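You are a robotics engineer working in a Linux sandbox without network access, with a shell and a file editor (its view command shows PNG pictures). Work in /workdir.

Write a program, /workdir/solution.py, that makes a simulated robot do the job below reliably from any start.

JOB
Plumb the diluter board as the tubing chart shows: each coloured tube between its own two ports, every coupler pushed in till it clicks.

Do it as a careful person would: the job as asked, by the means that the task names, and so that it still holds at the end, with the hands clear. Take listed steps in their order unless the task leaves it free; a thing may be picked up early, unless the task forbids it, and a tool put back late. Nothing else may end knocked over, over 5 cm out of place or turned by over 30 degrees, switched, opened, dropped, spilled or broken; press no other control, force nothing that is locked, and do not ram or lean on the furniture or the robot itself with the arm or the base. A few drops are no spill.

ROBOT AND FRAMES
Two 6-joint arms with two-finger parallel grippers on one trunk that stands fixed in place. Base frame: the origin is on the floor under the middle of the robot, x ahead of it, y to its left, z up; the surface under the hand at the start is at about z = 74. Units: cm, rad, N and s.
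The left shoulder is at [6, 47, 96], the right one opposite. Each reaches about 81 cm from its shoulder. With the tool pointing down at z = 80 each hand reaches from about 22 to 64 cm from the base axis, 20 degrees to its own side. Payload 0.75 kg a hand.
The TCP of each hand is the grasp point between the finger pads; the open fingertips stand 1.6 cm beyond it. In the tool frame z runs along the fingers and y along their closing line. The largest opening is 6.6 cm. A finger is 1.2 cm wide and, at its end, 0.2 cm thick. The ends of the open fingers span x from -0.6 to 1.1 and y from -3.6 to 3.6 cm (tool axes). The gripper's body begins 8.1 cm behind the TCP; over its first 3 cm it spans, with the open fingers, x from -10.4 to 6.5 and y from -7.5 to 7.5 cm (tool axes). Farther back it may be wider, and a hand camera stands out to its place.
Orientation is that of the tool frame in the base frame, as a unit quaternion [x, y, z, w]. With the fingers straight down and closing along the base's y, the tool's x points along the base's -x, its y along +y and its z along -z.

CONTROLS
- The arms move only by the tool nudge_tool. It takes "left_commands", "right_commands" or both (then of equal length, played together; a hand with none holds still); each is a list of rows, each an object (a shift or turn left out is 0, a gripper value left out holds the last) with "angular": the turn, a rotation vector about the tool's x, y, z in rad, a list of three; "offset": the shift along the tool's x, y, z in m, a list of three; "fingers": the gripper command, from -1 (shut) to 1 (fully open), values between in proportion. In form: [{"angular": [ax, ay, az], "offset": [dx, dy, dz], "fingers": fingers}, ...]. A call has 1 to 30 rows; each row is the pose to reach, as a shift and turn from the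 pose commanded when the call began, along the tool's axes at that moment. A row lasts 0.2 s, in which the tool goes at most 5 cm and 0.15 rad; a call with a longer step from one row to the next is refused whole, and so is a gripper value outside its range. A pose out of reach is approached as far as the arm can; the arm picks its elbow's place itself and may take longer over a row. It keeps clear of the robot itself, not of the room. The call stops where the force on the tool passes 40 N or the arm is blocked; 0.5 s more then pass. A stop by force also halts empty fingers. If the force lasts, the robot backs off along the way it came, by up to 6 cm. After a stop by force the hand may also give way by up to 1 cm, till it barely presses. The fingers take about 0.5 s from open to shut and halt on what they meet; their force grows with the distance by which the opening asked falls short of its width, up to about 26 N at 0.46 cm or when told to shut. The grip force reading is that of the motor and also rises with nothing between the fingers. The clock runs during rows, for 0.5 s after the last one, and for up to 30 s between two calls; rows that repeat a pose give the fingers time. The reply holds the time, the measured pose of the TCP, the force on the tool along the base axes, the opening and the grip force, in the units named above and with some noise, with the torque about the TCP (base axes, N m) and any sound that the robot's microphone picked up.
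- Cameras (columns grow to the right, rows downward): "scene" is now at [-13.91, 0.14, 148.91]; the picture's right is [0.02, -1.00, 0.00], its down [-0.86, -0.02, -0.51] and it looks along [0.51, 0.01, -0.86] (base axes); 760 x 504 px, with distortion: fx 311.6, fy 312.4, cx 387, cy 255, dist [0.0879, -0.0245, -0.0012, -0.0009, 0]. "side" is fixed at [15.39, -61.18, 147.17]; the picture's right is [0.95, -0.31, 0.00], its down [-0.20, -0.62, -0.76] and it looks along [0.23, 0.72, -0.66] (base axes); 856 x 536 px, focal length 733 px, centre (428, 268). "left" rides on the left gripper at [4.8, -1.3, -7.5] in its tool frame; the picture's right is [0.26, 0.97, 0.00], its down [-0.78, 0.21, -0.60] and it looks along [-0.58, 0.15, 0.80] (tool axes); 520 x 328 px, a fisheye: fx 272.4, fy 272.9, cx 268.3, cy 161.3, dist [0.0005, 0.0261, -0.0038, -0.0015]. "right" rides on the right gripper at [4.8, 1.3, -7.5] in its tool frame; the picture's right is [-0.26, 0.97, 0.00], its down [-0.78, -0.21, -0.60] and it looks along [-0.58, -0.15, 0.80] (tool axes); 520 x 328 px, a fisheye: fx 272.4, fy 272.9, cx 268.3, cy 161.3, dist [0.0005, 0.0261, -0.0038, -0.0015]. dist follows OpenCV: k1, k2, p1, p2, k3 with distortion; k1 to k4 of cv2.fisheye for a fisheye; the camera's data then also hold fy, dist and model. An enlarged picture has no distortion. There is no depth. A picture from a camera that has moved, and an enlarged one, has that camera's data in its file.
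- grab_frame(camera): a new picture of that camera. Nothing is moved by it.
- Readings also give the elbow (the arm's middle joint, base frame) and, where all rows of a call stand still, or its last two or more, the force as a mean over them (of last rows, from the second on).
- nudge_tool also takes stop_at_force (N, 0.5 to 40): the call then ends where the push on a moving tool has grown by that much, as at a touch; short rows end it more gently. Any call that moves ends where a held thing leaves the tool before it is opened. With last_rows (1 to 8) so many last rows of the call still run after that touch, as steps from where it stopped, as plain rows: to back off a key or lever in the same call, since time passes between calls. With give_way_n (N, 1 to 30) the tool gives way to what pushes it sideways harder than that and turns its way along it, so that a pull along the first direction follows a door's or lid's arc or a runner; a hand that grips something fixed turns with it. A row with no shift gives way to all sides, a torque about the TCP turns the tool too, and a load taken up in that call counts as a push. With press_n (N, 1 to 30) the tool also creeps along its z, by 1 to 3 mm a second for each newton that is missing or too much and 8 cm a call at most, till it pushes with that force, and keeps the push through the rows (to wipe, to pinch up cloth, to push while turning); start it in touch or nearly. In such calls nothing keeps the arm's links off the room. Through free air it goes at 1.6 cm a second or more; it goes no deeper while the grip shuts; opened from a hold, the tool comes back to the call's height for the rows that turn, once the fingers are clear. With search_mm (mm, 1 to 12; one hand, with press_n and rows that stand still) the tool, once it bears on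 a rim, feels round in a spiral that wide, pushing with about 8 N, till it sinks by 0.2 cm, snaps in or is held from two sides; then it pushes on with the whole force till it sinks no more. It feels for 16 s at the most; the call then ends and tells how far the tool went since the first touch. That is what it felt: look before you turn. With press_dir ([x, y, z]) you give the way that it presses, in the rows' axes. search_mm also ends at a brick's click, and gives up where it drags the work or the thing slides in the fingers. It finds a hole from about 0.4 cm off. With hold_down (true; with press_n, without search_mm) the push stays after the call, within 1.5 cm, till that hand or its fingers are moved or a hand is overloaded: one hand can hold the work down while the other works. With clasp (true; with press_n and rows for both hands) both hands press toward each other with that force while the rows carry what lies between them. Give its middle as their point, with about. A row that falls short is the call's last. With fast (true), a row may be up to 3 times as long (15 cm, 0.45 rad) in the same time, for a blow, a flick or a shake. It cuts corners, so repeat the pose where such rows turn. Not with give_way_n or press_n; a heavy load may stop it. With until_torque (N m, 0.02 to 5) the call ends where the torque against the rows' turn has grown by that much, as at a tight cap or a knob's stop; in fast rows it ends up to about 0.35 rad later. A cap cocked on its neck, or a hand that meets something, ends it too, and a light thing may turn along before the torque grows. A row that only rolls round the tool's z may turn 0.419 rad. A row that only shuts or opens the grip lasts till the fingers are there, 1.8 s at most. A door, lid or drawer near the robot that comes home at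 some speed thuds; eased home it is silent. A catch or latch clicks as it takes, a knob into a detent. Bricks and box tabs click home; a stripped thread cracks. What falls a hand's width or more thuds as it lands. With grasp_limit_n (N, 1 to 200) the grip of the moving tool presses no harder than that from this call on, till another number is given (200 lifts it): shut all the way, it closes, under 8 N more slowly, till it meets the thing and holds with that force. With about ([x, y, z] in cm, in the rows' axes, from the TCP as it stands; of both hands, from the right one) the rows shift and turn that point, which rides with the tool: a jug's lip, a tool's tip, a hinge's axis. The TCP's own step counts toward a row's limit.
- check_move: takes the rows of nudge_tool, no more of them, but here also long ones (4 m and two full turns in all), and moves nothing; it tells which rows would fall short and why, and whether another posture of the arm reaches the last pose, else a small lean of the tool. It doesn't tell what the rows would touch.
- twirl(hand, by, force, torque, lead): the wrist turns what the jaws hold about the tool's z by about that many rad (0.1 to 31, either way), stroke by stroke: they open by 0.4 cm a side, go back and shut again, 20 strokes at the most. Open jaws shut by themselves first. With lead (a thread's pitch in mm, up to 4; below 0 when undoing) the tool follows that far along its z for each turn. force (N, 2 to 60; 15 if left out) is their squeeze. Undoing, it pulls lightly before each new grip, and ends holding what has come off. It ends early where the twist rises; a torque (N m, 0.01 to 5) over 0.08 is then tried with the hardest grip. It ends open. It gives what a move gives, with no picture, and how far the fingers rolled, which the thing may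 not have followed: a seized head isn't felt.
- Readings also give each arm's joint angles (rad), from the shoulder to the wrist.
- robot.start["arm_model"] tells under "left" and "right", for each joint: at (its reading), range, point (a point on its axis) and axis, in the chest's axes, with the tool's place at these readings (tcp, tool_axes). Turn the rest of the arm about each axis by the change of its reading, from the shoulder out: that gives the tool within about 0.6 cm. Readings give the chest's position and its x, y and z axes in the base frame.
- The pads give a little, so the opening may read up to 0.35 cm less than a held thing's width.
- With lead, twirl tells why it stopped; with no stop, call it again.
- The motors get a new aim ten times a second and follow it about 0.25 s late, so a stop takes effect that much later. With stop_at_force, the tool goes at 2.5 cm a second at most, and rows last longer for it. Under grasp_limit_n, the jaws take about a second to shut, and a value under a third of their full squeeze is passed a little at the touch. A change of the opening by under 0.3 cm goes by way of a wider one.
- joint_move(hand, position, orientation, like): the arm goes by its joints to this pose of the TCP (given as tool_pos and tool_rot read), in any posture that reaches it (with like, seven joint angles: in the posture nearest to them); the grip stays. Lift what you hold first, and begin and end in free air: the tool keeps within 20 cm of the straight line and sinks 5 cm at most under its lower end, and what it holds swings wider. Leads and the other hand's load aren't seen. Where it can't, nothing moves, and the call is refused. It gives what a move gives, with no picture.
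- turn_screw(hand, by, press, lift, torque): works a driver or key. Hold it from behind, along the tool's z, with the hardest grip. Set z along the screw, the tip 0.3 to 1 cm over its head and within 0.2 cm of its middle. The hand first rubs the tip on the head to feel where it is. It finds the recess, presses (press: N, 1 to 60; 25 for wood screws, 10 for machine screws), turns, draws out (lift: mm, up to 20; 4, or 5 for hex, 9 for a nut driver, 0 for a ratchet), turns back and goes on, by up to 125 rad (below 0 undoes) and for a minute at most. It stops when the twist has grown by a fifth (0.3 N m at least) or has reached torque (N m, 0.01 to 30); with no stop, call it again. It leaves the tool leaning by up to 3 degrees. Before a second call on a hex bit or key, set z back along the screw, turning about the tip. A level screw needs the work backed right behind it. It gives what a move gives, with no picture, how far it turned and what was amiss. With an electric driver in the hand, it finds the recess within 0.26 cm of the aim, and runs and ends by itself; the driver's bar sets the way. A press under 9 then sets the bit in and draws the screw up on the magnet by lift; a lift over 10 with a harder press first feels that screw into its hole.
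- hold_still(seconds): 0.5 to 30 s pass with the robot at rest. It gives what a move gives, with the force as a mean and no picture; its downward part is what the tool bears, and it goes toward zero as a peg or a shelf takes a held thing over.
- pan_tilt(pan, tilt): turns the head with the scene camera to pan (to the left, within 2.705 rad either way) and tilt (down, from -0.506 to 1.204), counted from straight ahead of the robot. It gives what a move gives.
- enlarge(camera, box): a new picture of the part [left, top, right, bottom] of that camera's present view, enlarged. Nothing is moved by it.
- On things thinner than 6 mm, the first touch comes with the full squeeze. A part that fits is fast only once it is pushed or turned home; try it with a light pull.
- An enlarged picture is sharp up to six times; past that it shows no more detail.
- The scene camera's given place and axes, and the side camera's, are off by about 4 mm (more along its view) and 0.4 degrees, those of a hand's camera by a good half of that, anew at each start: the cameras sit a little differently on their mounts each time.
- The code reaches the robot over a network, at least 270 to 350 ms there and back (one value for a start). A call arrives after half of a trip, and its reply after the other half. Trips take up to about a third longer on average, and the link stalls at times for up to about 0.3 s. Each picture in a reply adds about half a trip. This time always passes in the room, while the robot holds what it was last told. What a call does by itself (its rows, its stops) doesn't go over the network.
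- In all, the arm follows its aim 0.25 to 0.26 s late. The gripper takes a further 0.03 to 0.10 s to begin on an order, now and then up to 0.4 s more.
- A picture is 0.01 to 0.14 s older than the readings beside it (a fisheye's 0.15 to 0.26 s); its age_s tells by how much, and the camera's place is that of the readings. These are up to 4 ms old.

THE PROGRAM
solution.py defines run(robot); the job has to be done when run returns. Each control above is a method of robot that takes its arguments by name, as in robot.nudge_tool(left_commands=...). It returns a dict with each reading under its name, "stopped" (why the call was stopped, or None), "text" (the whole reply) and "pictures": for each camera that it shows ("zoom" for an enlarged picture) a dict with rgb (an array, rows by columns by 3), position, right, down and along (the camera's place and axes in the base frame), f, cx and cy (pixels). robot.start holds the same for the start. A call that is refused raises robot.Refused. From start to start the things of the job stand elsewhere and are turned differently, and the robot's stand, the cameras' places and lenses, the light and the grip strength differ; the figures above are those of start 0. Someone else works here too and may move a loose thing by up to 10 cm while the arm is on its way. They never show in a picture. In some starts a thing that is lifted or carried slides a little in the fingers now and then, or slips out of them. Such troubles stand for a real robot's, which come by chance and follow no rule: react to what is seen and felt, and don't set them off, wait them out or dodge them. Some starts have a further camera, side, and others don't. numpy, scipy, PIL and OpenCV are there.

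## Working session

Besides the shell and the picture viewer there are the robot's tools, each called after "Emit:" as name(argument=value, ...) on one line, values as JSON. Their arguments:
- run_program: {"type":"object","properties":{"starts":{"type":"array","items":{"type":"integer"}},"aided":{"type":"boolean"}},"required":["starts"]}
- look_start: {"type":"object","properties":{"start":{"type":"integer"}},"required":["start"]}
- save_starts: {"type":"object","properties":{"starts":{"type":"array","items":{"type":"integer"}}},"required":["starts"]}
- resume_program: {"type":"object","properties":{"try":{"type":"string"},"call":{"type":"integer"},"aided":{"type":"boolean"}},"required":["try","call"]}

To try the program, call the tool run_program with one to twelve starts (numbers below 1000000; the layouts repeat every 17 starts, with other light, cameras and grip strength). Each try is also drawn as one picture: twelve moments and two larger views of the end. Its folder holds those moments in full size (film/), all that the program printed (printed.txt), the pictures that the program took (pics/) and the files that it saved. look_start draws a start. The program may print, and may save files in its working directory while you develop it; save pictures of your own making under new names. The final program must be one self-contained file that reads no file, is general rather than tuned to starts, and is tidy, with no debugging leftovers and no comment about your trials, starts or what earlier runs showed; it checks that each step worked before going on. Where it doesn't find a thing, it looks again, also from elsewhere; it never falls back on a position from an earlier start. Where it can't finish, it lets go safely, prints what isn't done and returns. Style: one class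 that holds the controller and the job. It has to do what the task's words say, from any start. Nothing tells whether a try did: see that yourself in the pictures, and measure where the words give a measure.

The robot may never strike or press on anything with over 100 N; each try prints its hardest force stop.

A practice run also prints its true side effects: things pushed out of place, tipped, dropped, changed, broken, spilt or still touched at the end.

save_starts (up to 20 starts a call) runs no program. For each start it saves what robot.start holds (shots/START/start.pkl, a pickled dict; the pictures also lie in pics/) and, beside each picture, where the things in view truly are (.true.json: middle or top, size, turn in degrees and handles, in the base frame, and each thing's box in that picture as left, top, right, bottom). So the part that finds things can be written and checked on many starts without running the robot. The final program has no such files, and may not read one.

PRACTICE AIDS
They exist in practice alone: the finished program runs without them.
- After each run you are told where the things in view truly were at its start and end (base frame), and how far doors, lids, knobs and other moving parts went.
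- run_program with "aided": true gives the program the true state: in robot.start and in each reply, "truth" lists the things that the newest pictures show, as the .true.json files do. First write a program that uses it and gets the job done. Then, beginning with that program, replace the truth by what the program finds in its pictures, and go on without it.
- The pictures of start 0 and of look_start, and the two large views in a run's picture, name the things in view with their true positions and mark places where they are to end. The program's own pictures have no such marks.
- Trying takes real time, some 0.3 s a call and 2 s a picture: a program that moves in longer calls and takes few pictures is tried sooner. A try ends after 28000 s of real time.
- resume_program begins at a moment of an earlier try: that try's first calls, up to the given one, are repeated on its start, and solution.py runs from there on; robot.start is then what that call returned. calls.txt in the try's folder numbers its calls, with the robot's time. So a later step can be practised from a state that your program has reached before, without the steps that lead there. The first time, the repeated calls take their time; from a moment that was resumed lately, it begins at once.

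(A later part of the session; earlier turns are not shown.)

Emit:
run_program(starts=[68011,1,5,8,12,14], aided=true)

```text
start 68011: the program ran to its end; ended at 1091 s after 457 calls; force stops 0; side effects: none; picture: runs/036_start68011/film.png
truly, at the start (base frame, cm): black tube middle [42.4, -10.1, 74.3]; black coupler middle [46.1, 8.5, 74.7], turned -10.0 degrees; black coupler middle [38.4, -28.7, 74.7], turned -11.0 degrees; blue tube middle [30.2, -10.3, 74.3]; blue coupler middle [32.4, 4.6, 74.7], turned -9.0 degrees; blue coupler middle [27.8, -25.1, 74.7], turned -9.0 degrees; green tube middle [35.9, 1.3, 74.4]; green coupler middle [35.2, 14.8, 74.7], turned 2.0 degrees; green coupler middle [36.3, -12.2, 74.7], turned 2.0 degrees; red tube middle [39.3, -8.3, 74.4]; red coupler middle [41.1, 4.1, 74.7], turned -9.0 degrees; red coupler middle [37.3, -20.6, 74.7], turned -9.0 degrees; yellow tube middle [44.3, 3.9, 74.7]; yellow coupler middle [42.4, 16.3, 74.7], turned 6.0 degrees; yellow coupler middle [46.3, -8.4, 74.7], turned 3.0 degrees; crusted mirror middle [57.5, -40.0, 76.0], turned -90.0 degrees
truly, at the end (base frame, cm): black tube middle [56.3, -6.7, 87.1]; black coupler middle [51.6, 3.5, 78.7], turned 77.0 degrees; black coupler middle [59.2, -18.0, 78.7], turned -127.0 degrees; blue tube middle [60.2, 13.1, 86.3]; blue coupler middle [59.2, 20.0, 78.7], turned -43.0 degrees; blue coupler middle [60.8, 7.0, 78.7], turned 157.0 degrees; green tube middle [56.7, -4.1, 85.8]; green coupler middle [51.6, -3.0, 78.7], turned -54.0 degrees; green coupler middle [60.8, -5.0, 78.7], turned -155.0 degrees; red tube middle [52.6, 16.1, 85.5]; red coupler middle [52.8, 20.0, 78.7], turned -34.0 degrees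; red coupler middle [51.6, 13.0, 78.7], turned -159.0 degrees; yellow tube middle [51.9, -13.9, 85.5]; yellow coupler middle [51.6, -10.9, 78.7], turned -108.0 degrees; yellow coupler middle [52.8, -18.0, 78.7], turned -19.0 degrees; thumb nut middle [46.7, -52.8, 82.8], turned -90.0 degrees
All ten couplers clicked home.
t=1089 calls=457 pics=139

start 1: the program ran to its end; ended at 1059 s after 455 calls; force stops 0; side effects: none; picture: runs/036_start1/film.png
truly, at the start (base frame, cm): black tube middle [30.9, -5.6, 74.3]; black coupler middle [29.5, 13.4, 74.7], turned 4.0 degrees; black coupler middle [31.9, -24.6, 74.7], turned 4.0 degrees; blue tube middle [33.0, -1.4, 74.3]; blue coupler middle [33.2, 13.6, 74.7], turned -1.0 degrees; blue coupler middle [32.6, -16.4, 74.7], turned -1.0 degrees; green tube middle [37.0, 5.9, 74.4]; green coupler middle [37.4, 19.4, 74.7], turned -2.0 degrees; green coupler middle [36.4, -7.6, 74.7], turned -2.0 degrees; red tube middle [38.4, -6.3, 74.4]; red coupler middle [39.1, 6.2, 74.7], turned -4.0 degrees; red coupler middle [37.5, -18.7, 74.7], turned -4.0 degrees; yellow tube middle [43.5, 11.2, 74.4]; yellow coupler middle [44.5, 23.6, 74.7], turned -5.0 degrees; yellow coupler middle [42.5, -1.3, 74.7], turned -5.0 degrees
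truly, at the end (base frame, cm): black tube middle [55.8, -6.9, 87.2]; black coupler middle [51.6, 3.5, 78.7], turned 39.0 degrees; black coupler middle [59.2, -18.0, 78.7], turned -89.0 degrees; blue tube middle [60.2, 13.1, 86.4]; blue coupler middle [59.2, 20.0, 78.7], turned -46.0 degrees; blue coupler middle [60.7, 7.0, 78.7], turned 169.0 degrees; green tube middle [56.5, -4.0, 85.9]; green coupler middle [51.6, -3.0, 78.7], turned -53.0 degrees; green coupler middle [60.8, -5.0, 78.7], turned -105.0 degrees; red tube middle [52.4, 16.0, 85.5]; red coupler middle [52.8, 20.0, 78.7], turned -68.0 degrees; red coupler middle [51.6, 13.0, 78.7], turned -114.0 degrees; yellow tube middle [52.3, -13.9, 85.5]; yellow coupler middle [51.6, -10.9, 78.7], turned -25.0 degrees; yellow coupler middle [52.8, -18.0, 78.7], turned -55.0 degrees; thumb nut middle [46.7, -52.8, 82.8], turned -90.0 degrees
All ten couplers clicked home.
t=1057 calls=455 pics=136

start 5: the program ran to its end; ended at 961 s after 399 calls; force stops 0; side effects: none; picture: runs/036_start5/film.png
truly, at the start (base frame, cm): black tube middle [30.0, 1.5, 74.3]; black coupler middle [30.6, 20.5, 74.7], turned -2.0 degrees; black coupler middle [29.0, -17.4, 74.7], turned -2.0 degrees; blue tube middle [36.7, -10.4, 74.3]; blue coupler middle [33.0, 4.2, 74.7], turned 14.0 degrees; blue coupler middle [40.2, -25.0, 74.7], turned 14.0 degrees; green tube middle [35.8, 10.7, 74.4]; green coupler middle [35.3, 24.2, 74.7], turned 2.0 degrees; green coupler middle [36.1, -2.8, 74.7], turned 2.0 degrees; red tube middle [40.6, -4.9, 74.4]; red coupler middle [40.8, 7.6, 74.7], turned -1.0 degrees; red coupler middle [40.2, -17.4, 74.7], turned -1.0 degrees; yellow tube middle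 [43.3, 9.0, 74.4]; yellow coupler middle [41.4, 21.3, 74.7], turned 9.0 degrees; yellow coupler middle [45.1, -3.4, 74.7], turned 9.0 degrees
truly, at the end (base frame, cm): black tube middle [55.7, -6.8, 87.2]; black coupler middle [51.6, 3.5, 78.7], turned 75.0 degrees; black coupler middle [59.2, -18.0, 78.7], turned -88.0 degrees; blue tube middle [60.2, 13.1, 86.3]; blue coupler middle [59.2, 20.0, 78.7], turned -49.0 degrees; blue coupler middle [60.8, 7.0, 78.7], turned 160.0 degrees; green tube middle [56.6, -4.1, 85.9]; green coupler middle [51.6, -3.0, 78.7], turned -53.0 degrees; green coupler middle [60.8, -5.0, 78.7], turned -108.0 degrees; red tube middle [52.4, 16.0, 85.5]; red coupler middle [52.8, 20.0, 78.7], turned -65.0 degrees; red coupler middle [51.6, 13.0, 78.7], turned -107.0 degrees; yellow tube middle [52.4, -13.9, 85.5]; yellow coupler middle [51.6, -11.0, 78.7], turned -14.0 degrees; yellow coupler middle [52.8, -18.0, 78.7], turned -67.0 degrees; thumb nut middle [46.7, -52.8, 82.8], turned -90.0 degrees
All ten couplers clicked home.
t=959 calls=399 pics=129

start 8: the program ran to its end; ended at 1357 s after 535 calls; force stops 0; side effects: none; picture: runs/036_start8/film.png
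truly, at the start (base frame, cm): black tube middle [28.6, -6.7, 74.3]; black coupler middle [29.1, 12.3, 74.7], turned -2.0 degrees; black coupler middle [27.7, -25.7, 74.7], turned -2.0 degrees; blue tube middle [35.2, -12.6, 74.3]; blue coupler middle [32.5, 2.2, 74.7], turned 10.0 degrees; blue coupler middle [37.7, -27.4, 74.7], turned 10.0 degrees; green tube middle [40.6, 6.8, 74.4]; green coupler middle [44.3, 19.8, 74.7], turned -17.0 degrees; green coupler middle [36.6, -6.1, 74.7], turned -16.0 degrees; red tube middle [40.9, -7.4, 74.6]; red coupler middle [36.4, 4.3, 74.7], turned 9.0 degrees; red coupler middle [44.8, -19.2, 74.7], turned 17.0 degrees; yellow tube middle [43.2, 0.1, 74.6]; yellow coupler middle [40.1, 12.2, 74.7], turned 3.0 degrees; yellow coupler middle [46.0, -12.1, 74.7], turned 13.0 degrees
truly, at the end (base frame, cm): black tube middle [55.6, -11.7, 87.2]; black coupler middle [51.6, -1.5, 78.7], turned 78.0 degrees; black coupler middle [59.2, -23.0, 78.7], turned -90.0 degrees; blue tube middle [60.1, 8.0, 86.3]; blue coupler middle [59.2, 15.0, 78.7], turned -49.0 degrees; blue coupler middle [60.8, 2.0, 78.7], turned 149.0 degrees; green tube middle [56.8, -9.1, 85.8]; green coupler middle [51.6, -8.0, 78.7], turned -16.0 degrees; green coupler middle [60.8, -10.0, 78.7], turned -179.0 degrees; red tube middle [52.2, 11.1, 85.4]; red coupler middle [52.8, 15.0, 78.7], turned 98.0 degrees; red coupler middle [51.6, 8.0, 78.7], turned 87.0 degrees; yellow tube middle [51.9, -19.1, 85.5]; yellow coupler middle [51.6, -16.0, 78.7], turned -115.0 degrees; yellow coupler middle [52.8, -23.0, 78.7], turned 20.0 degrees; thumb nut middle [46.7, -57.8, 82.8], turned -90.0 degrees
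All ten couplers clicked home.
t=1354 calls=535 pics=164

start 12: the program ran to its end; ended at 1037 s after 444 calls; force stops 0; side effects: none; picture: runs/036_start12/film.png
truly, at the start (base frame, cm): black tube middle [29.5, -7.5, 74.3]; black coupler middle [28.4, 11.5, 74.7], turned 3.0 degrees; black coupler middle [30.2, -26.5, 74.7], turned 3.0 degrees; blue tube middle [33.7, -1.9, 74.3]; blue coupler middle [32.8, 13.0, 74.7], turned 3.0 degrees; blue coupler middle [34.4, -16.9, 74.7], turned 3.0 degrees; green tube middle [37.0, 3.9, 74.4]; green coupler middle [36.9, 17.4, 74.7], turned 0.0 degrees; green coupler middle [36.9, -9.6, 74.7], turned 0.0 degrees; red tube middle [43.4, -11.4, 74.4]; red coupler middle [40.6, 0.8, 74.7], turned 13.0 degrees; red coupler middle [46.2, -23.6, 74.7], turned 13.0 degrees; yellow tube middle [43.9, 7.7, 74.4]; yellow coupler middle [43.0, 20.1, 74.7], turned 4.0 degrees; yellow coupler middle [44.7, -4.8, 74.7], turned 4.0 degrees; tubing chart middle [77.1, 2.2, 87.3], turned -84.0 degrees
truly, at the end (base frame, cm): black tube middle [55.6, -6.9, 87.2]; black coupler middle [51.6, 3.5, 78.7], turned 78.0 degrees; black coupler middle [59.2, -18.0, 78.7], turned -91.0 degrees; blue tube middle [60.3, 13.0, 86.3]; blue coupler middle [59.2, 20.0, 78.7], turned -48.0 degrees; blue coupler middle [60.8, 7.0, 78.7], turned 159.0 degrees; green tube middle [57.3, -3.1, 85.3]; green coupler middle [60.8, -5.0, 78.7], turned 95.0 degrees; green coupler middle [51.6, -3.0, 78.7], turned -80.0 degrees; red tube middle [52.3, 16.0, 85.5]; red coupler middle [52.8, 20.0, 78.7], turned -68.0 degrees; red coupler middle [51.5, 13.0, 78.7], turned -119.0 degrees; yellow tube middle [52.5,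 -13.8, 85.5]; yellow coupler middle [51.6, -11.0, 78.7], turned -9.0 degrees; yellow coupler middle [52.8, -18.0, 78.7], turned -72.0 degrees; thumb nut middle [46.7, -52.8, 82.8], turned -90.0 degrees
All ten couplers clicked home.
t=1035 calls=444 pics=135

start 14: the program ran to its end; ended at 1115 s after 489 calls; force stops 0; side effects: none; picture: runs/036_start14/film.png
truly, at the start (base frame, cm): black tube middle [24.1, -5.1, 74.3]; black coupler middle [23.3, 13.9, 74.7], turned 2.0 degrees; black coupler middle [24.6, -24.1, 74.7], turned 2.0 degrees; blue tube middle [28.8, -8.4, 74.3]; blue coupler middle [29.2, 6.6, 74.7], turned -2.0 degrees; blue coupler middle [28.2, -23.4, 74.7], turned -2.0 degrees; green tube middle [32.0, 4.2, 74.4]; green coupler middle [33.3, 17.6, 74.7], turned -6.0 degrees; green coupler middle [30.5, -9.2, 74.7], turned -6.0 degrees; red tube middle [33.6, -4.7, 74.4]; red coupler middle [34.8, 7.8, 74.7], turned -6.0 degrees; red coupler middle [32.3, -17.1, 74.7], turned -6.0 degrees; yellow tube middle [39.8, -7.9, 74.4]; yellow coupler middle [38.9, 4.5, 74.7], turned 4.0 degrees; yellow coupler middle [40.6, -20.4, 74.7], turned 4.0 degrees; crusted mirror middle [52.5, -45.0, 76.0], turned -90.0 degrees
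truly, at the end (base frame, cm): black tube middle [50.7, -11.7, 87.2]; black coupler middle [46.6, -1.5, 78.7], turned 71.0 degrees; black coupler middle [54.2, -23.0, 78.7], turned -92.0 degrees; blue tube middle [55.0, 8.2, 86.4]; blue coupler middle [54.2, 15.0, 78.7], turned -54.0 degrees; blue coupler middle [55.8, 2.0, 78.7], turned -135.0 degrees; green tube middle [51.4, -9.2, 85.9]; green coupler middle [46.6, -8.0, 78.7], turned -65.0 degrees; green coupler middle [55.8, -10.0, 78.7], turned -119.0 degrees; red tube middle [47.4, 11.1, 85.5]; red coupler middle [47.8, 15.0, 78.7], turned -77.0 degrees; red coupler middle [46.6, 8.0, 78.7], turned -141.0 degrees; yellow tube middle [47.2, -19.0, 85.5]; yellow coupler middle [46.6, -15.9, 78.7], turned -46.0 degrees; yellow coupler middle [47.8, -23.0, 78.7], turned -32.0 degrees; thumb nut middle [41.7, -57.8, 82.8], turned -90.0 degrees
All ten couplers clicked home.
t=1113 calls=489 pics=153
```

```bash
cd /workdir; diff -r src src_v11 && echo same; for s in 68011 1 5 8 12 14; do python dev/s.py 036_start$s 0 3000 '> advance|fit_arch|DROP|STOPPED|approach \(.*None\)|pick False|plug False|> search|UNSEATED|pop' | awk '{ $2=""; print }' | cut -c1-90; done
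```

```text
same
===== 
45.5  > advance blue PLAN 6.4 l a90 -23,4>-23,22 h85
99.1  > advance blue PLAN 3.3 l a52 -23,22>splitter A h-70
164.0  > advance blue PLAN 3.1 l a52 -12,6>filter in h0
230.1  > advance green PLAN 8.3 l a52 -21,14>valve in h-80
325.3  > advance green PLAN 3.6 r a52 -16,-18>filter out h70
385.6  > advance black PLAN 8.6 r a52 -18,-29>mixer A h80
415.3  !! DROP at 0,-22,82 35/39
429.9  > advance black PLAN 11.9 r a115 4,-28>-15,-31 h85
504.8  > advance black PLAN 0.7 l a52 -12,5>capillary out h-80
528.0  < pick False
538.0  > advance black PLAN 1.6 l a52 -12,5>capillary out h-10
609.4  > advance yellow PLAN 12.2 r a90 -9,-10>-19,-31 h-102
662.6  < pick False
671.2  > advance yellow PLAN 15.0 r a70 -9,-10>-19,-31 h-102
725.8  > advance yellow PLAN 4.5 r a52 -18,-31>mixer B h90
780.1  > advance yellow PLAN 1.8 r a52 -9,-3>valve out h-10
803.2  !! DROP at -6,-11,83 17/17
816.8  > advance yellow PLAN 7.0 r a52 -9,-4>valve out h-40
868.9  > advance red PLAN 5.9 l a115 -15,3>-15,22 h-94
921.0  > advance red PLAN 2.9 l a52 -14,23>splitter B h-90
944.6  !! DROP at -14,25,80 12/41
956.4  > advance red PLAN 4.3 l a52 -13,27>splitter B h-120
1036.5  > advance red PLAN 1.3 l a52 -9,3>capillary in h10
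===== 
47.8  > advance blue PLAN 5.5 l a52 -23,13>splitter A h-70
115.6  > advance blue PLAN 3.2 l a52 -12,7>filter in h-0
197.2  > advance green PLAN 6.6 l a52 -19,19>valve in h-80
248.0  > advance green PLAN 3.5 r a52 -9,-22>filter out h70
303.9  > advance black PLAN 2.0 r a52 -24,-26>mixer A h70
377.8  > search black
441.2  > advance black PLAN 11.3 r neck3 a70 -17,-2>-20,-11 h-20
475.7  > advance black PLAN 1.2 l a52 -16,-1>capillary out h-10
559.9  > advance yellow PLAN 6.3 r a115 -13,-3>-15,-31 h86
618.2  > advance yellow PLAN 2.0 r a52 -15,-31>mixer B h90
642.7  !! DROP at -15,-25,81 24/40
658.8  > advance yellow PLAN 6.9 r a52 -14,-30>mixer B h60
719.1  > advance yellow PLAN 1.8 r a52 -9,-3>valve out h-10
746.3  !! DROP at -8,-7,81 9/15
760.7  > advance yellow PLAN 4.9 r a52 -11,-4>valve out h-40
829.9  > advance red PLAN 5.5 l a115 -17,5>-15,22 h-96
882.5  > advance red PLAN 2.2 l a52 -14,22>splitter B h-90
963.8  > advance red PLAN 1.3 l a52 -9,3>capillary in h10
988.5  !! DROP at -8,6,80 11/23
1003.1  > advance red PLAN 5.5 l a52 -9,3>capillary in h40
===== 
47.3  > advance blue PLAN 11.9 l a90 -23,3>-23,13 h100
99.1  > advance blue PLAN 13.0 l a52 -22,13>splitter A h-70
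181.8  > advance blue PLAN 3.2 l a52 -13,5>filter in h0
235.6  > advance green PLAN 6.0 l a52 -21,23>valve in h-80
285.3  > advance green PLAN 3.3 r a52 -9,-22>filter out h70
354.6  > advance black PLAN 2.2 r a52 -27,-18>mixer A h70
415.8  > search black
478.1  > advance black PLAN 1.9 l a52 -15,-0>capillary out h-80
525.7  > advance black PLAN 1.3 l a52 -18,-0>capillary out h-10
593.3  > advance yellow PLAN 8.1 r a115 -11,-4>-15,-31 h87
644.6  > advance yellow PLAN 1.8 r a52 -15,-31>mixer B h90
698.5  > advance yellow PLAN 1.3 r a52 -9,-3>valve out h-10
753.4  > advance red PLAN 5.8 l a90 -16,7>-19,22 h96
803.3  > advance red PLAN 2.0 l a52 -22,22>splitter B h-90
860.0  > advance red PLAN 1.6 l a52 -9,3>capillary in h10
882.6  !! DROP at -8,8,81 11/17
896.0  > advance red PLAN 5.9 l a52 -9,3>capillary in h40
===== 
50.4  > advance blue PLAN 8.2 l a90 -23,6>-23,22 h95
96.2  > advance blue PLAN 4.6 l a52 -22,22>splitter A h-70
153.8  > advance blue PLAN 4.6 l a52 -14,9>filter in h-10
210.1  > advance green PLAN 7.9 r a90 -19,-2>-23,-18 h-105
259.3  > advance green PLAN 5.0 r a52 -23,-18>valve in h80
289.1  !! DROP at -10,-5,82 20/24
303.5  > advance green PLAN 18.4 r a52 -10,16>valve in h-30
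381.3  > advance green PLAN 2.4 r a52 -9,-21>filter out h70
404.1  !! DROP at 4,-10,83 12/13
417.9  > search green
479.2  > advance green PLAN 19.3 r neck3 a52 7,-17>-13,-19 h60
531.3  fit_arch (pic64, pic65) apex [49.52 -13.95 86.32] -> [50.23 -14.83 86.68] [49.94 -1
531.3  > advance green PLAN 22.8 r neck8 a52 -10,-21>-13,-19 h60
563.0  > advance green PLAN 4.9 r a52 -12,-18>filter out h70
619.0  > advance black PLAN 1.9 r a52 -28,-21>mixer A h70
676.9  > advance black PLAN 1.2 r a52 -15,3>capillary out h10
710.3  !! DROP at -10,3,82 14/24
723.8  > advance black PLAN 4.4 l a52 -10,8>capillary out h-80
787.9  fit_arch (pic96, pic97) apex [51.64 -16.39 86.61] -> [52.77 -15.06 86.71] [50.08 -1
787.9  > advance black PLAN 23.6 r neck11 a70 -19,1>-16,-3 h-40
821.5  > advance black PLAN 3.5 l a52 -19,-0>capillary out h-80
891.9  > advance yellow PLAN 10.3 r a52 -15,11>valve out h-40
928.6  !! DROP at -11,1,80 16/32
943.1  > advance yellow PLAN 4.9 r a52 -10,-20>mixer B h90
999.8  > advance yellow PLAN 0.6 r a52 -9,-6>valve out h0
1021.9  !! DROP at -9,-8,79 6/23
1037.0  > advance yellow PLAN 3.6 r a52 -10,-3>valve out h-30
1097.8  > advance red PLAN 20.0 l a115 -9,0>-19,22 h-75
1165.9  > advance red PLAN 5.5 l a52 -18,22>splitter B h-90
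1195.9  !! DROP at -4,21,83 38/40
1210.8  > advance red PLAN 6.5 l a52 -2,26>splitter B h-60
1267.1  > advance red PLAN 1.9 l a52 -9,4>capillary in h0
1291.2  !! DROP at -8,6,80 6/16
1304.6  > advance red PLAN 6.1 r a52 -9,3>capillary in h30
===== 
61.3  > advance blue PLAN 6.6 l a52 -23,12>splitter A h-70
134.3  > advance blue PLAN 3.0 l a52 -11,6>filter in h0
164.1  !! DROP at -4,7,80 12/23
178.0  > advance blue PLAN 7.4 l a52 -9,2>filter in h-0
240.8  > advance green PLAN 7.2 l a52 -19,16>valve in h-80
275.8  !! DROP at -21,3,80 11/25
289.4  > advance green PLAN 6.0 r a52 -18,-23>valve in h80
348.3  > advance green PLAN 12.1 l a52 -15,11>-21,2 h-20
396.4  !! DROP at -13,-11,82 22/42
408.6  > advance green PLAN 13.0 r a52 -15,7>filter out h70
466.7  > advance black PLAN 2.1 r a52 -26,-27>mixer A h70
530.0  > advance black PLAN 1.2 l a52 -18,0>capillary out h-80
608.3  > advance yellow PLAN 6.3 r a115 -11,-6>-15,-31 h86
664.9  > advance yellow PLAN 3.3 r a52 -15,-32>mixer B h90
693.0  !! DROP at -3,-21,83 42/42
707.9  > advance red PLAN 7.9 l a115 -15,-0>-19,22 h-79
766.4  > advance red PLAN 2.5 l a52 -19,22>splitter B h-90
819.8  > advance red PLAN 1.5 l a52 -9,3>capillary in h10
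842.2  !! DROP at -8,7,80 7/15
855.6  > advance red PLAN 5.3 l a52 -9,3>capillary in h40
926.0  > advance yellow PLAN 7.4 r a52 -0,-27>mixer B h60
979.2  > advance yellow PLAN 1.8 r a52 -9,-3>valve out h-10
===== 
45.9  > advance blue PLAN 6.0 l a90 -22,10>-23,22 h90
95.2  > advance blue PLAN 3.0 l a52 -23,23>splitter A h-80
131.3  !! DROP at 3,21,83 42/42
146.3  > advance blue PLAN 7.0 l a52 10,25>splitter A h-110
207.9  > advance blue PLAN 3.6 l a52 -14,6>filter in h0
232.2  !! DROP at -11,6,79 5/17
244.6  > advance blue PLAN 4.1 r a52 -12,4>filter in h70
307.7  > advance green PLAN 7.1 l a52 -18,22>valve in h-90
363.7  > advance green PLAN 1.5 r a52 -9,-22>filter out h80
390.7  < plug False
411.1  > advance green PLAN 4.0 r a52 -11,-16>filter out h80
465.8  > advance black PLAN 4.4 r a52 -26,-20>mixer A h90
501.0  drive r 17 to [33.97 -16.70 82.85] err [-10.13 -4.88 -5.04] dq (365, 253, -96, -520
501.0  !! DROP at -28,-21,76 16/42
514.0  > advance black PLAN 8.5 l a90 -28,18>-15,22 h73
569.3  > advance black PLAN 2.8 r a52 -27,-13>mixer A h60
634.0  > advance black PLAN 1.3 r a52 -18,0>capillary out h10
679.0  > advance black PLAN 1.2 r a52 -16,-0>capillary out h10
717.5  !! DROP at -6,2,83 34/34
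743.0  fit_arch (pic93, pic94) apex [50.95 -13.91 85.97] -> [49.29 -12.60 86.70] [48.05 -9
743.0  > advance black PLAN 25.6 r neck11 a70 -7,8>-16,-3 h-40
783.2  > advance black PLAN 2.5 l a52 -17,-1>capillary out h-20
843.6  > advance yellow PLAN 6.5 r a52 -10,-16>mixer B h110
909.8  > advance yellow PLAN 0.8 r a52 -10,-3>valve out h-30
966.6  > advance red PLAN 7.3 l a52 -18,11>splitter B h-100
1033.9  > advance red PLAN 1.3 l a52 -11,4>capillary in h10
```

View /workdir/runs/036_start8/film.png

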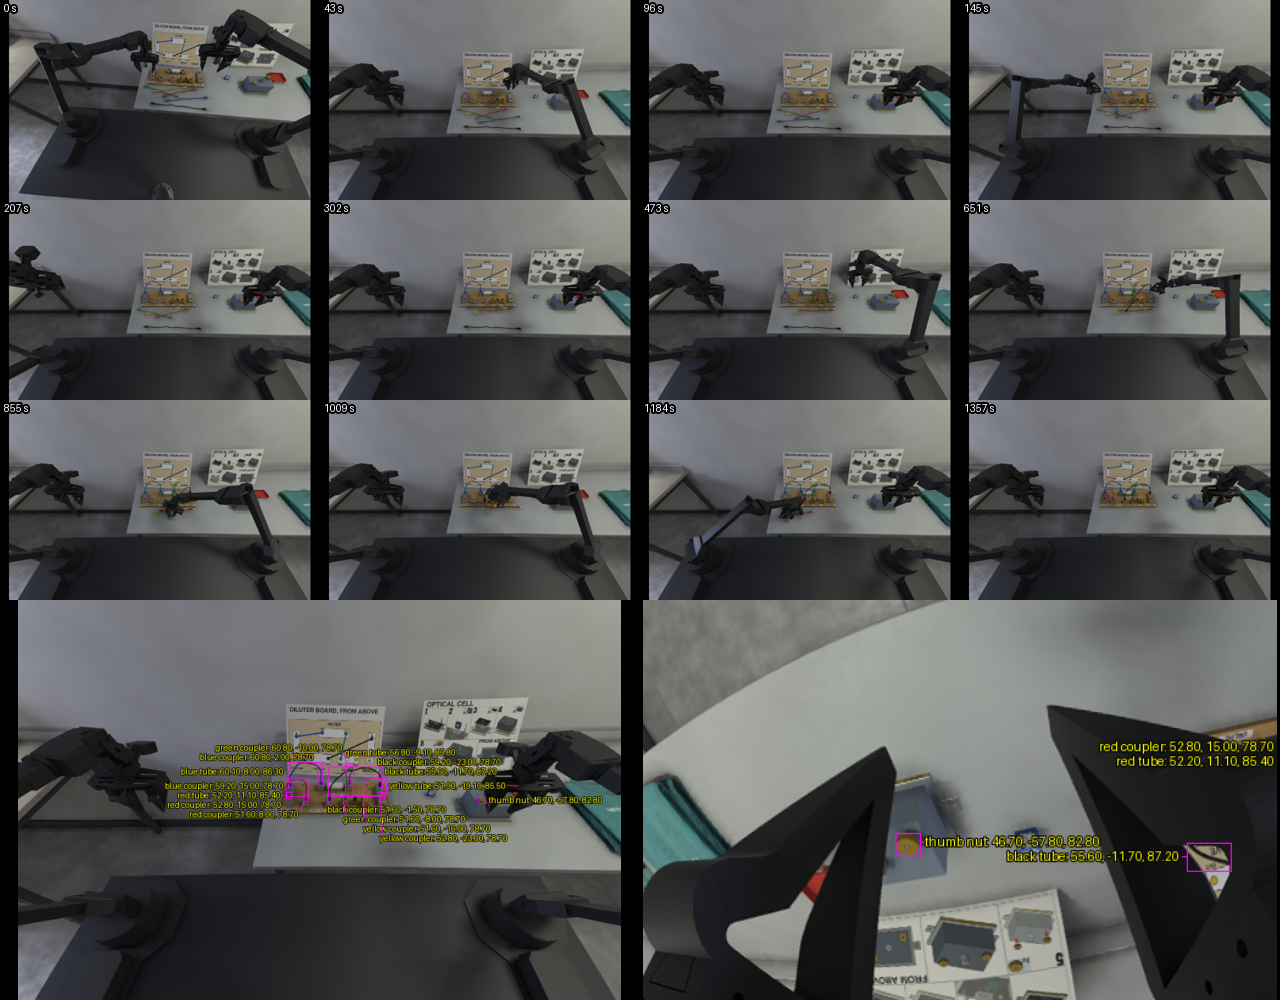

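```bash
cd /workdir && python dev/s.py 036_start14 465 515 | cut -c1-260 | head -80
```

```text
===== 036_start14
465.8 #194 drive r 34 to [28.00 -45.00 102.00] err [0.02 -0.06 0.11] dq (-4, -4, -1, 2, -1, -5) w 4.98 F (6, 1, 1) 
465.8 #194 < advance None 
465.8 #195 seen red pic59 [34.12 8.69 74.74] [0.20 0.98 -0.00] true-seen [-0.52 -1.09 -0.04]
465.8 #195 seen red pic59 [32.58 -16.19 74.74] [0.02 -1.00 -0.00] true-seen [-0.28 -1.11 -0.04]
465.8 #195 seen yellow pic59 [39.45 5.59 74.74] [0.01 1.00 -0.00] true-seen [-0.55 -1.09 -0.04]
465.8 #195 seen yellow pic59 [41.01 -19.32 74.74] [0.04 -1.00 -0.00] true-seen [-0.41 -1.08 -0.04]
465.8 #195 seen black pic59 [24.79 -22.92 74.74] [-0.06 -1.00 -0.00] true-seen [-0.19 -1.18 -0.04]
465.8 #195 seen black pic59 [23.79 14.91 74.74] [-0.01 1.00 -0.00] true-seen [-0.49 -1.01 -0.04]
465.8 #195 > advance black PLAN 4.4 r a52 -26,-20>mixer A h90
465.8 #195 > approach black PLAN 4.4 r a52 -26,-20>mixer A h90
474.7 #197 drive r 24 to [25.96 -18.82 81.35] err [-0.12 -0.02 -0.17] dq (3, 7, -2, -1, 4, 0) w 4.98 F (-4, -5, 2) 
474.7 #198 fit_coupler pic60 black at [23.50 -22.69 74.93] d [-1.28 0.23 0.19] ax [-0.09 -0.92 -0.38] deg 22.32 m 0.88 0.71
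481.0 #199 drive r 16 to [26.10 -20.84 82.30] err [0.02 0.16 -0.10] dq (-1, 6, -6, 7, 1, 0) w 4.98 F (4, 5, -3) 
481.0 #200 fit_coupler pic61 black at [23.66 -22.63 74.00] d [-1.13 0.29 -0.91] ax [-0.02 -0.99 -0.13] deg 15.43 m 0.78 0.91
481.0 #200 < approach ((PLAN 4.4 r a52 -26,-20>mixer A h90, PLAN 1.9 r a52 -26,-20>mixer A h90), ([23.66 -22.63 74.00], [-0.02 -0.99 -0.13])) 
481.0 #200 > pick right black PLAN 1.9 r a52 -26,-20>mixer A h90 ([23.66 -22.63 74.00], [-0.02 -0.99 -0.13])
487.9 #201 drive r 9 to [24.31 -20.48 77.51] err [0.12 -0.02 -0.23] dq (-1, 9, -5, -4, 0, -1) w 2.70 F (2, 2, 2) 
487.9 #202 fit_coupler pic62 black at [23.58 -23.36 74.06] d [-0.08 -0.73 0.06] ax [-0.01 -1.00 -0.01] deg 6.92 m 0.90 0.96
490.0 #203 !! None right hand out of reach, approached as far as the arm can: row 2 (row 2: the arm would meet the robot's body; short by 0.6 cm and 0.035 rad)
490.0 #203 drive r 7 to [23.90 -21.81 75.35] err [0.15 0.45 0.83] dq (-6, -31, 5, 15, -5, -22) w 2.70 F (-3, -6, 2) 
490.0 #204 fit_coupler pic63 black at [23.63 -23.52 74.00] d [0.05 -0.16 -0.06] ax [-0.02 -1.00 -0.01] deg 0.32 m 0.88 0.93
493.0 #206 !! None right hand out of reach, approached as far as the arm can: row 1 (row 1: the arm would meet the robot's body; short by 0.5 cm and 0.035 rad)
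493.0 #206 drive r 6 to [23.96 -21.97 75.29] err [0.08 0.64 0.80] dq (1, -26, -2, 11, 0, -19) w 2.70 F (-2, -2, 2) 
493.0 #207 fit_coupler pic64 black at [23.62 -23.50 74.07] d [-0.01 0.02 0.06] ax [-0.01 -1.00 -0.01] deg 0.10 m 0.87 0.93
496.2 #209 !! None right hand out of reach, approached as far as the arm can: row 1 (row 1: the arm would meet the robot's body; short by 0.4 cm and 0.017 rad)
496.2 #209 drive r 6 to [23.95 -21.95 75.36] err [0.05 0.51 0.65] dq (0, -22, -1, 11, 0, -14) w 2.70 F (-3, -4, 1) 
496.2 #210 fit_coupler pic65 black at [23.60 -23.55 74.02] d [-0.02 -0.05 -0.04] ax [-0.01 -1.00 -0.01] deg 0.11 m 0.88 0.95
498.4 #211 grip r 0 -> 1.14 28.00
498.4 #211 < pick True 
498.4 #211 > deliver right black [23.79 14.91 74.74]
501.0 #213 !! stopped in row 3 (right hand): the held thing left the tool stopped in row 3 (right hand): the held thing left the tool
501.0 #213 drive r 17 to [33.97 -16.70 82.85] err [-10.13 -4.88 -5.04] dq (365, 253, -96, -520, 472, 776) w 0.00 F (-2, -4, 1) STOPPED
501.0 #213 !! DROP at -28,-21,76 16/42
502.3 #214 grip r 3.00 -> 3.00 0.10
504.2 #215 < deliver False 
504.2 #215 > let_go right
505.3 #216 grip r 2.70 -> 2.70 0.10
508.3 #218 drive r 5 to [24.69 -19.13 81.75] err [-0.13 -0.06 -0.26] dq (0, 7, 0, 4, 0, 0) w 2.70 F (0, 0, -4) 
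508.3 #218 < let_go None 
514.0 #219 drive r 24 to [28.00 -45.00 102.00] err [0.00 0.11 0.04] dq (0, -6, 3, 5, -6, -1) w 5.02 F (4, 0, 3) 
514.0 #219 < advance None 
514.0 #220 seen red pic66 [34.11 8.67 74.74] [0.19 0.98 -0.00] true-seen [-0.51 -1.07 -0.04]
514.0 #220 seen red pic66 [32.62 -16.17 74.74] [0.04 -1.00 -0.00] true-seen [-0.32 -1.13 -0.04]
514.0 #220 seen yellow pic66 [39.45 5.59 74.74] [0.02 1.00 -0.00] true-seen [-0.55 -1.09 -0.04]
514.0 #220 seen yellow pic66 [41.00 -19.31 74.74] [0.07 -1.00 -0.00] true-seen [-0.40 -1.09 -0.04]
514.0 #220 seen black pic66 [24.54 -22.79 74.74] [0.02 -1.00 -0.00] true-seen [-0.24 -1.31 -0.04]
514.0 #220 seen black pic66 [23.79 14.92 74.74] [-0.00 1.00 -0.00] true-seen [-0.49 -1.02 -0.04]
514.0 #220 > advance black PLAN 8.5 l a90 -28,18>-15,22 h73
514.0 #220 > approach black PLAN 8.5 l a90 -28,18>-15,22 h73
```

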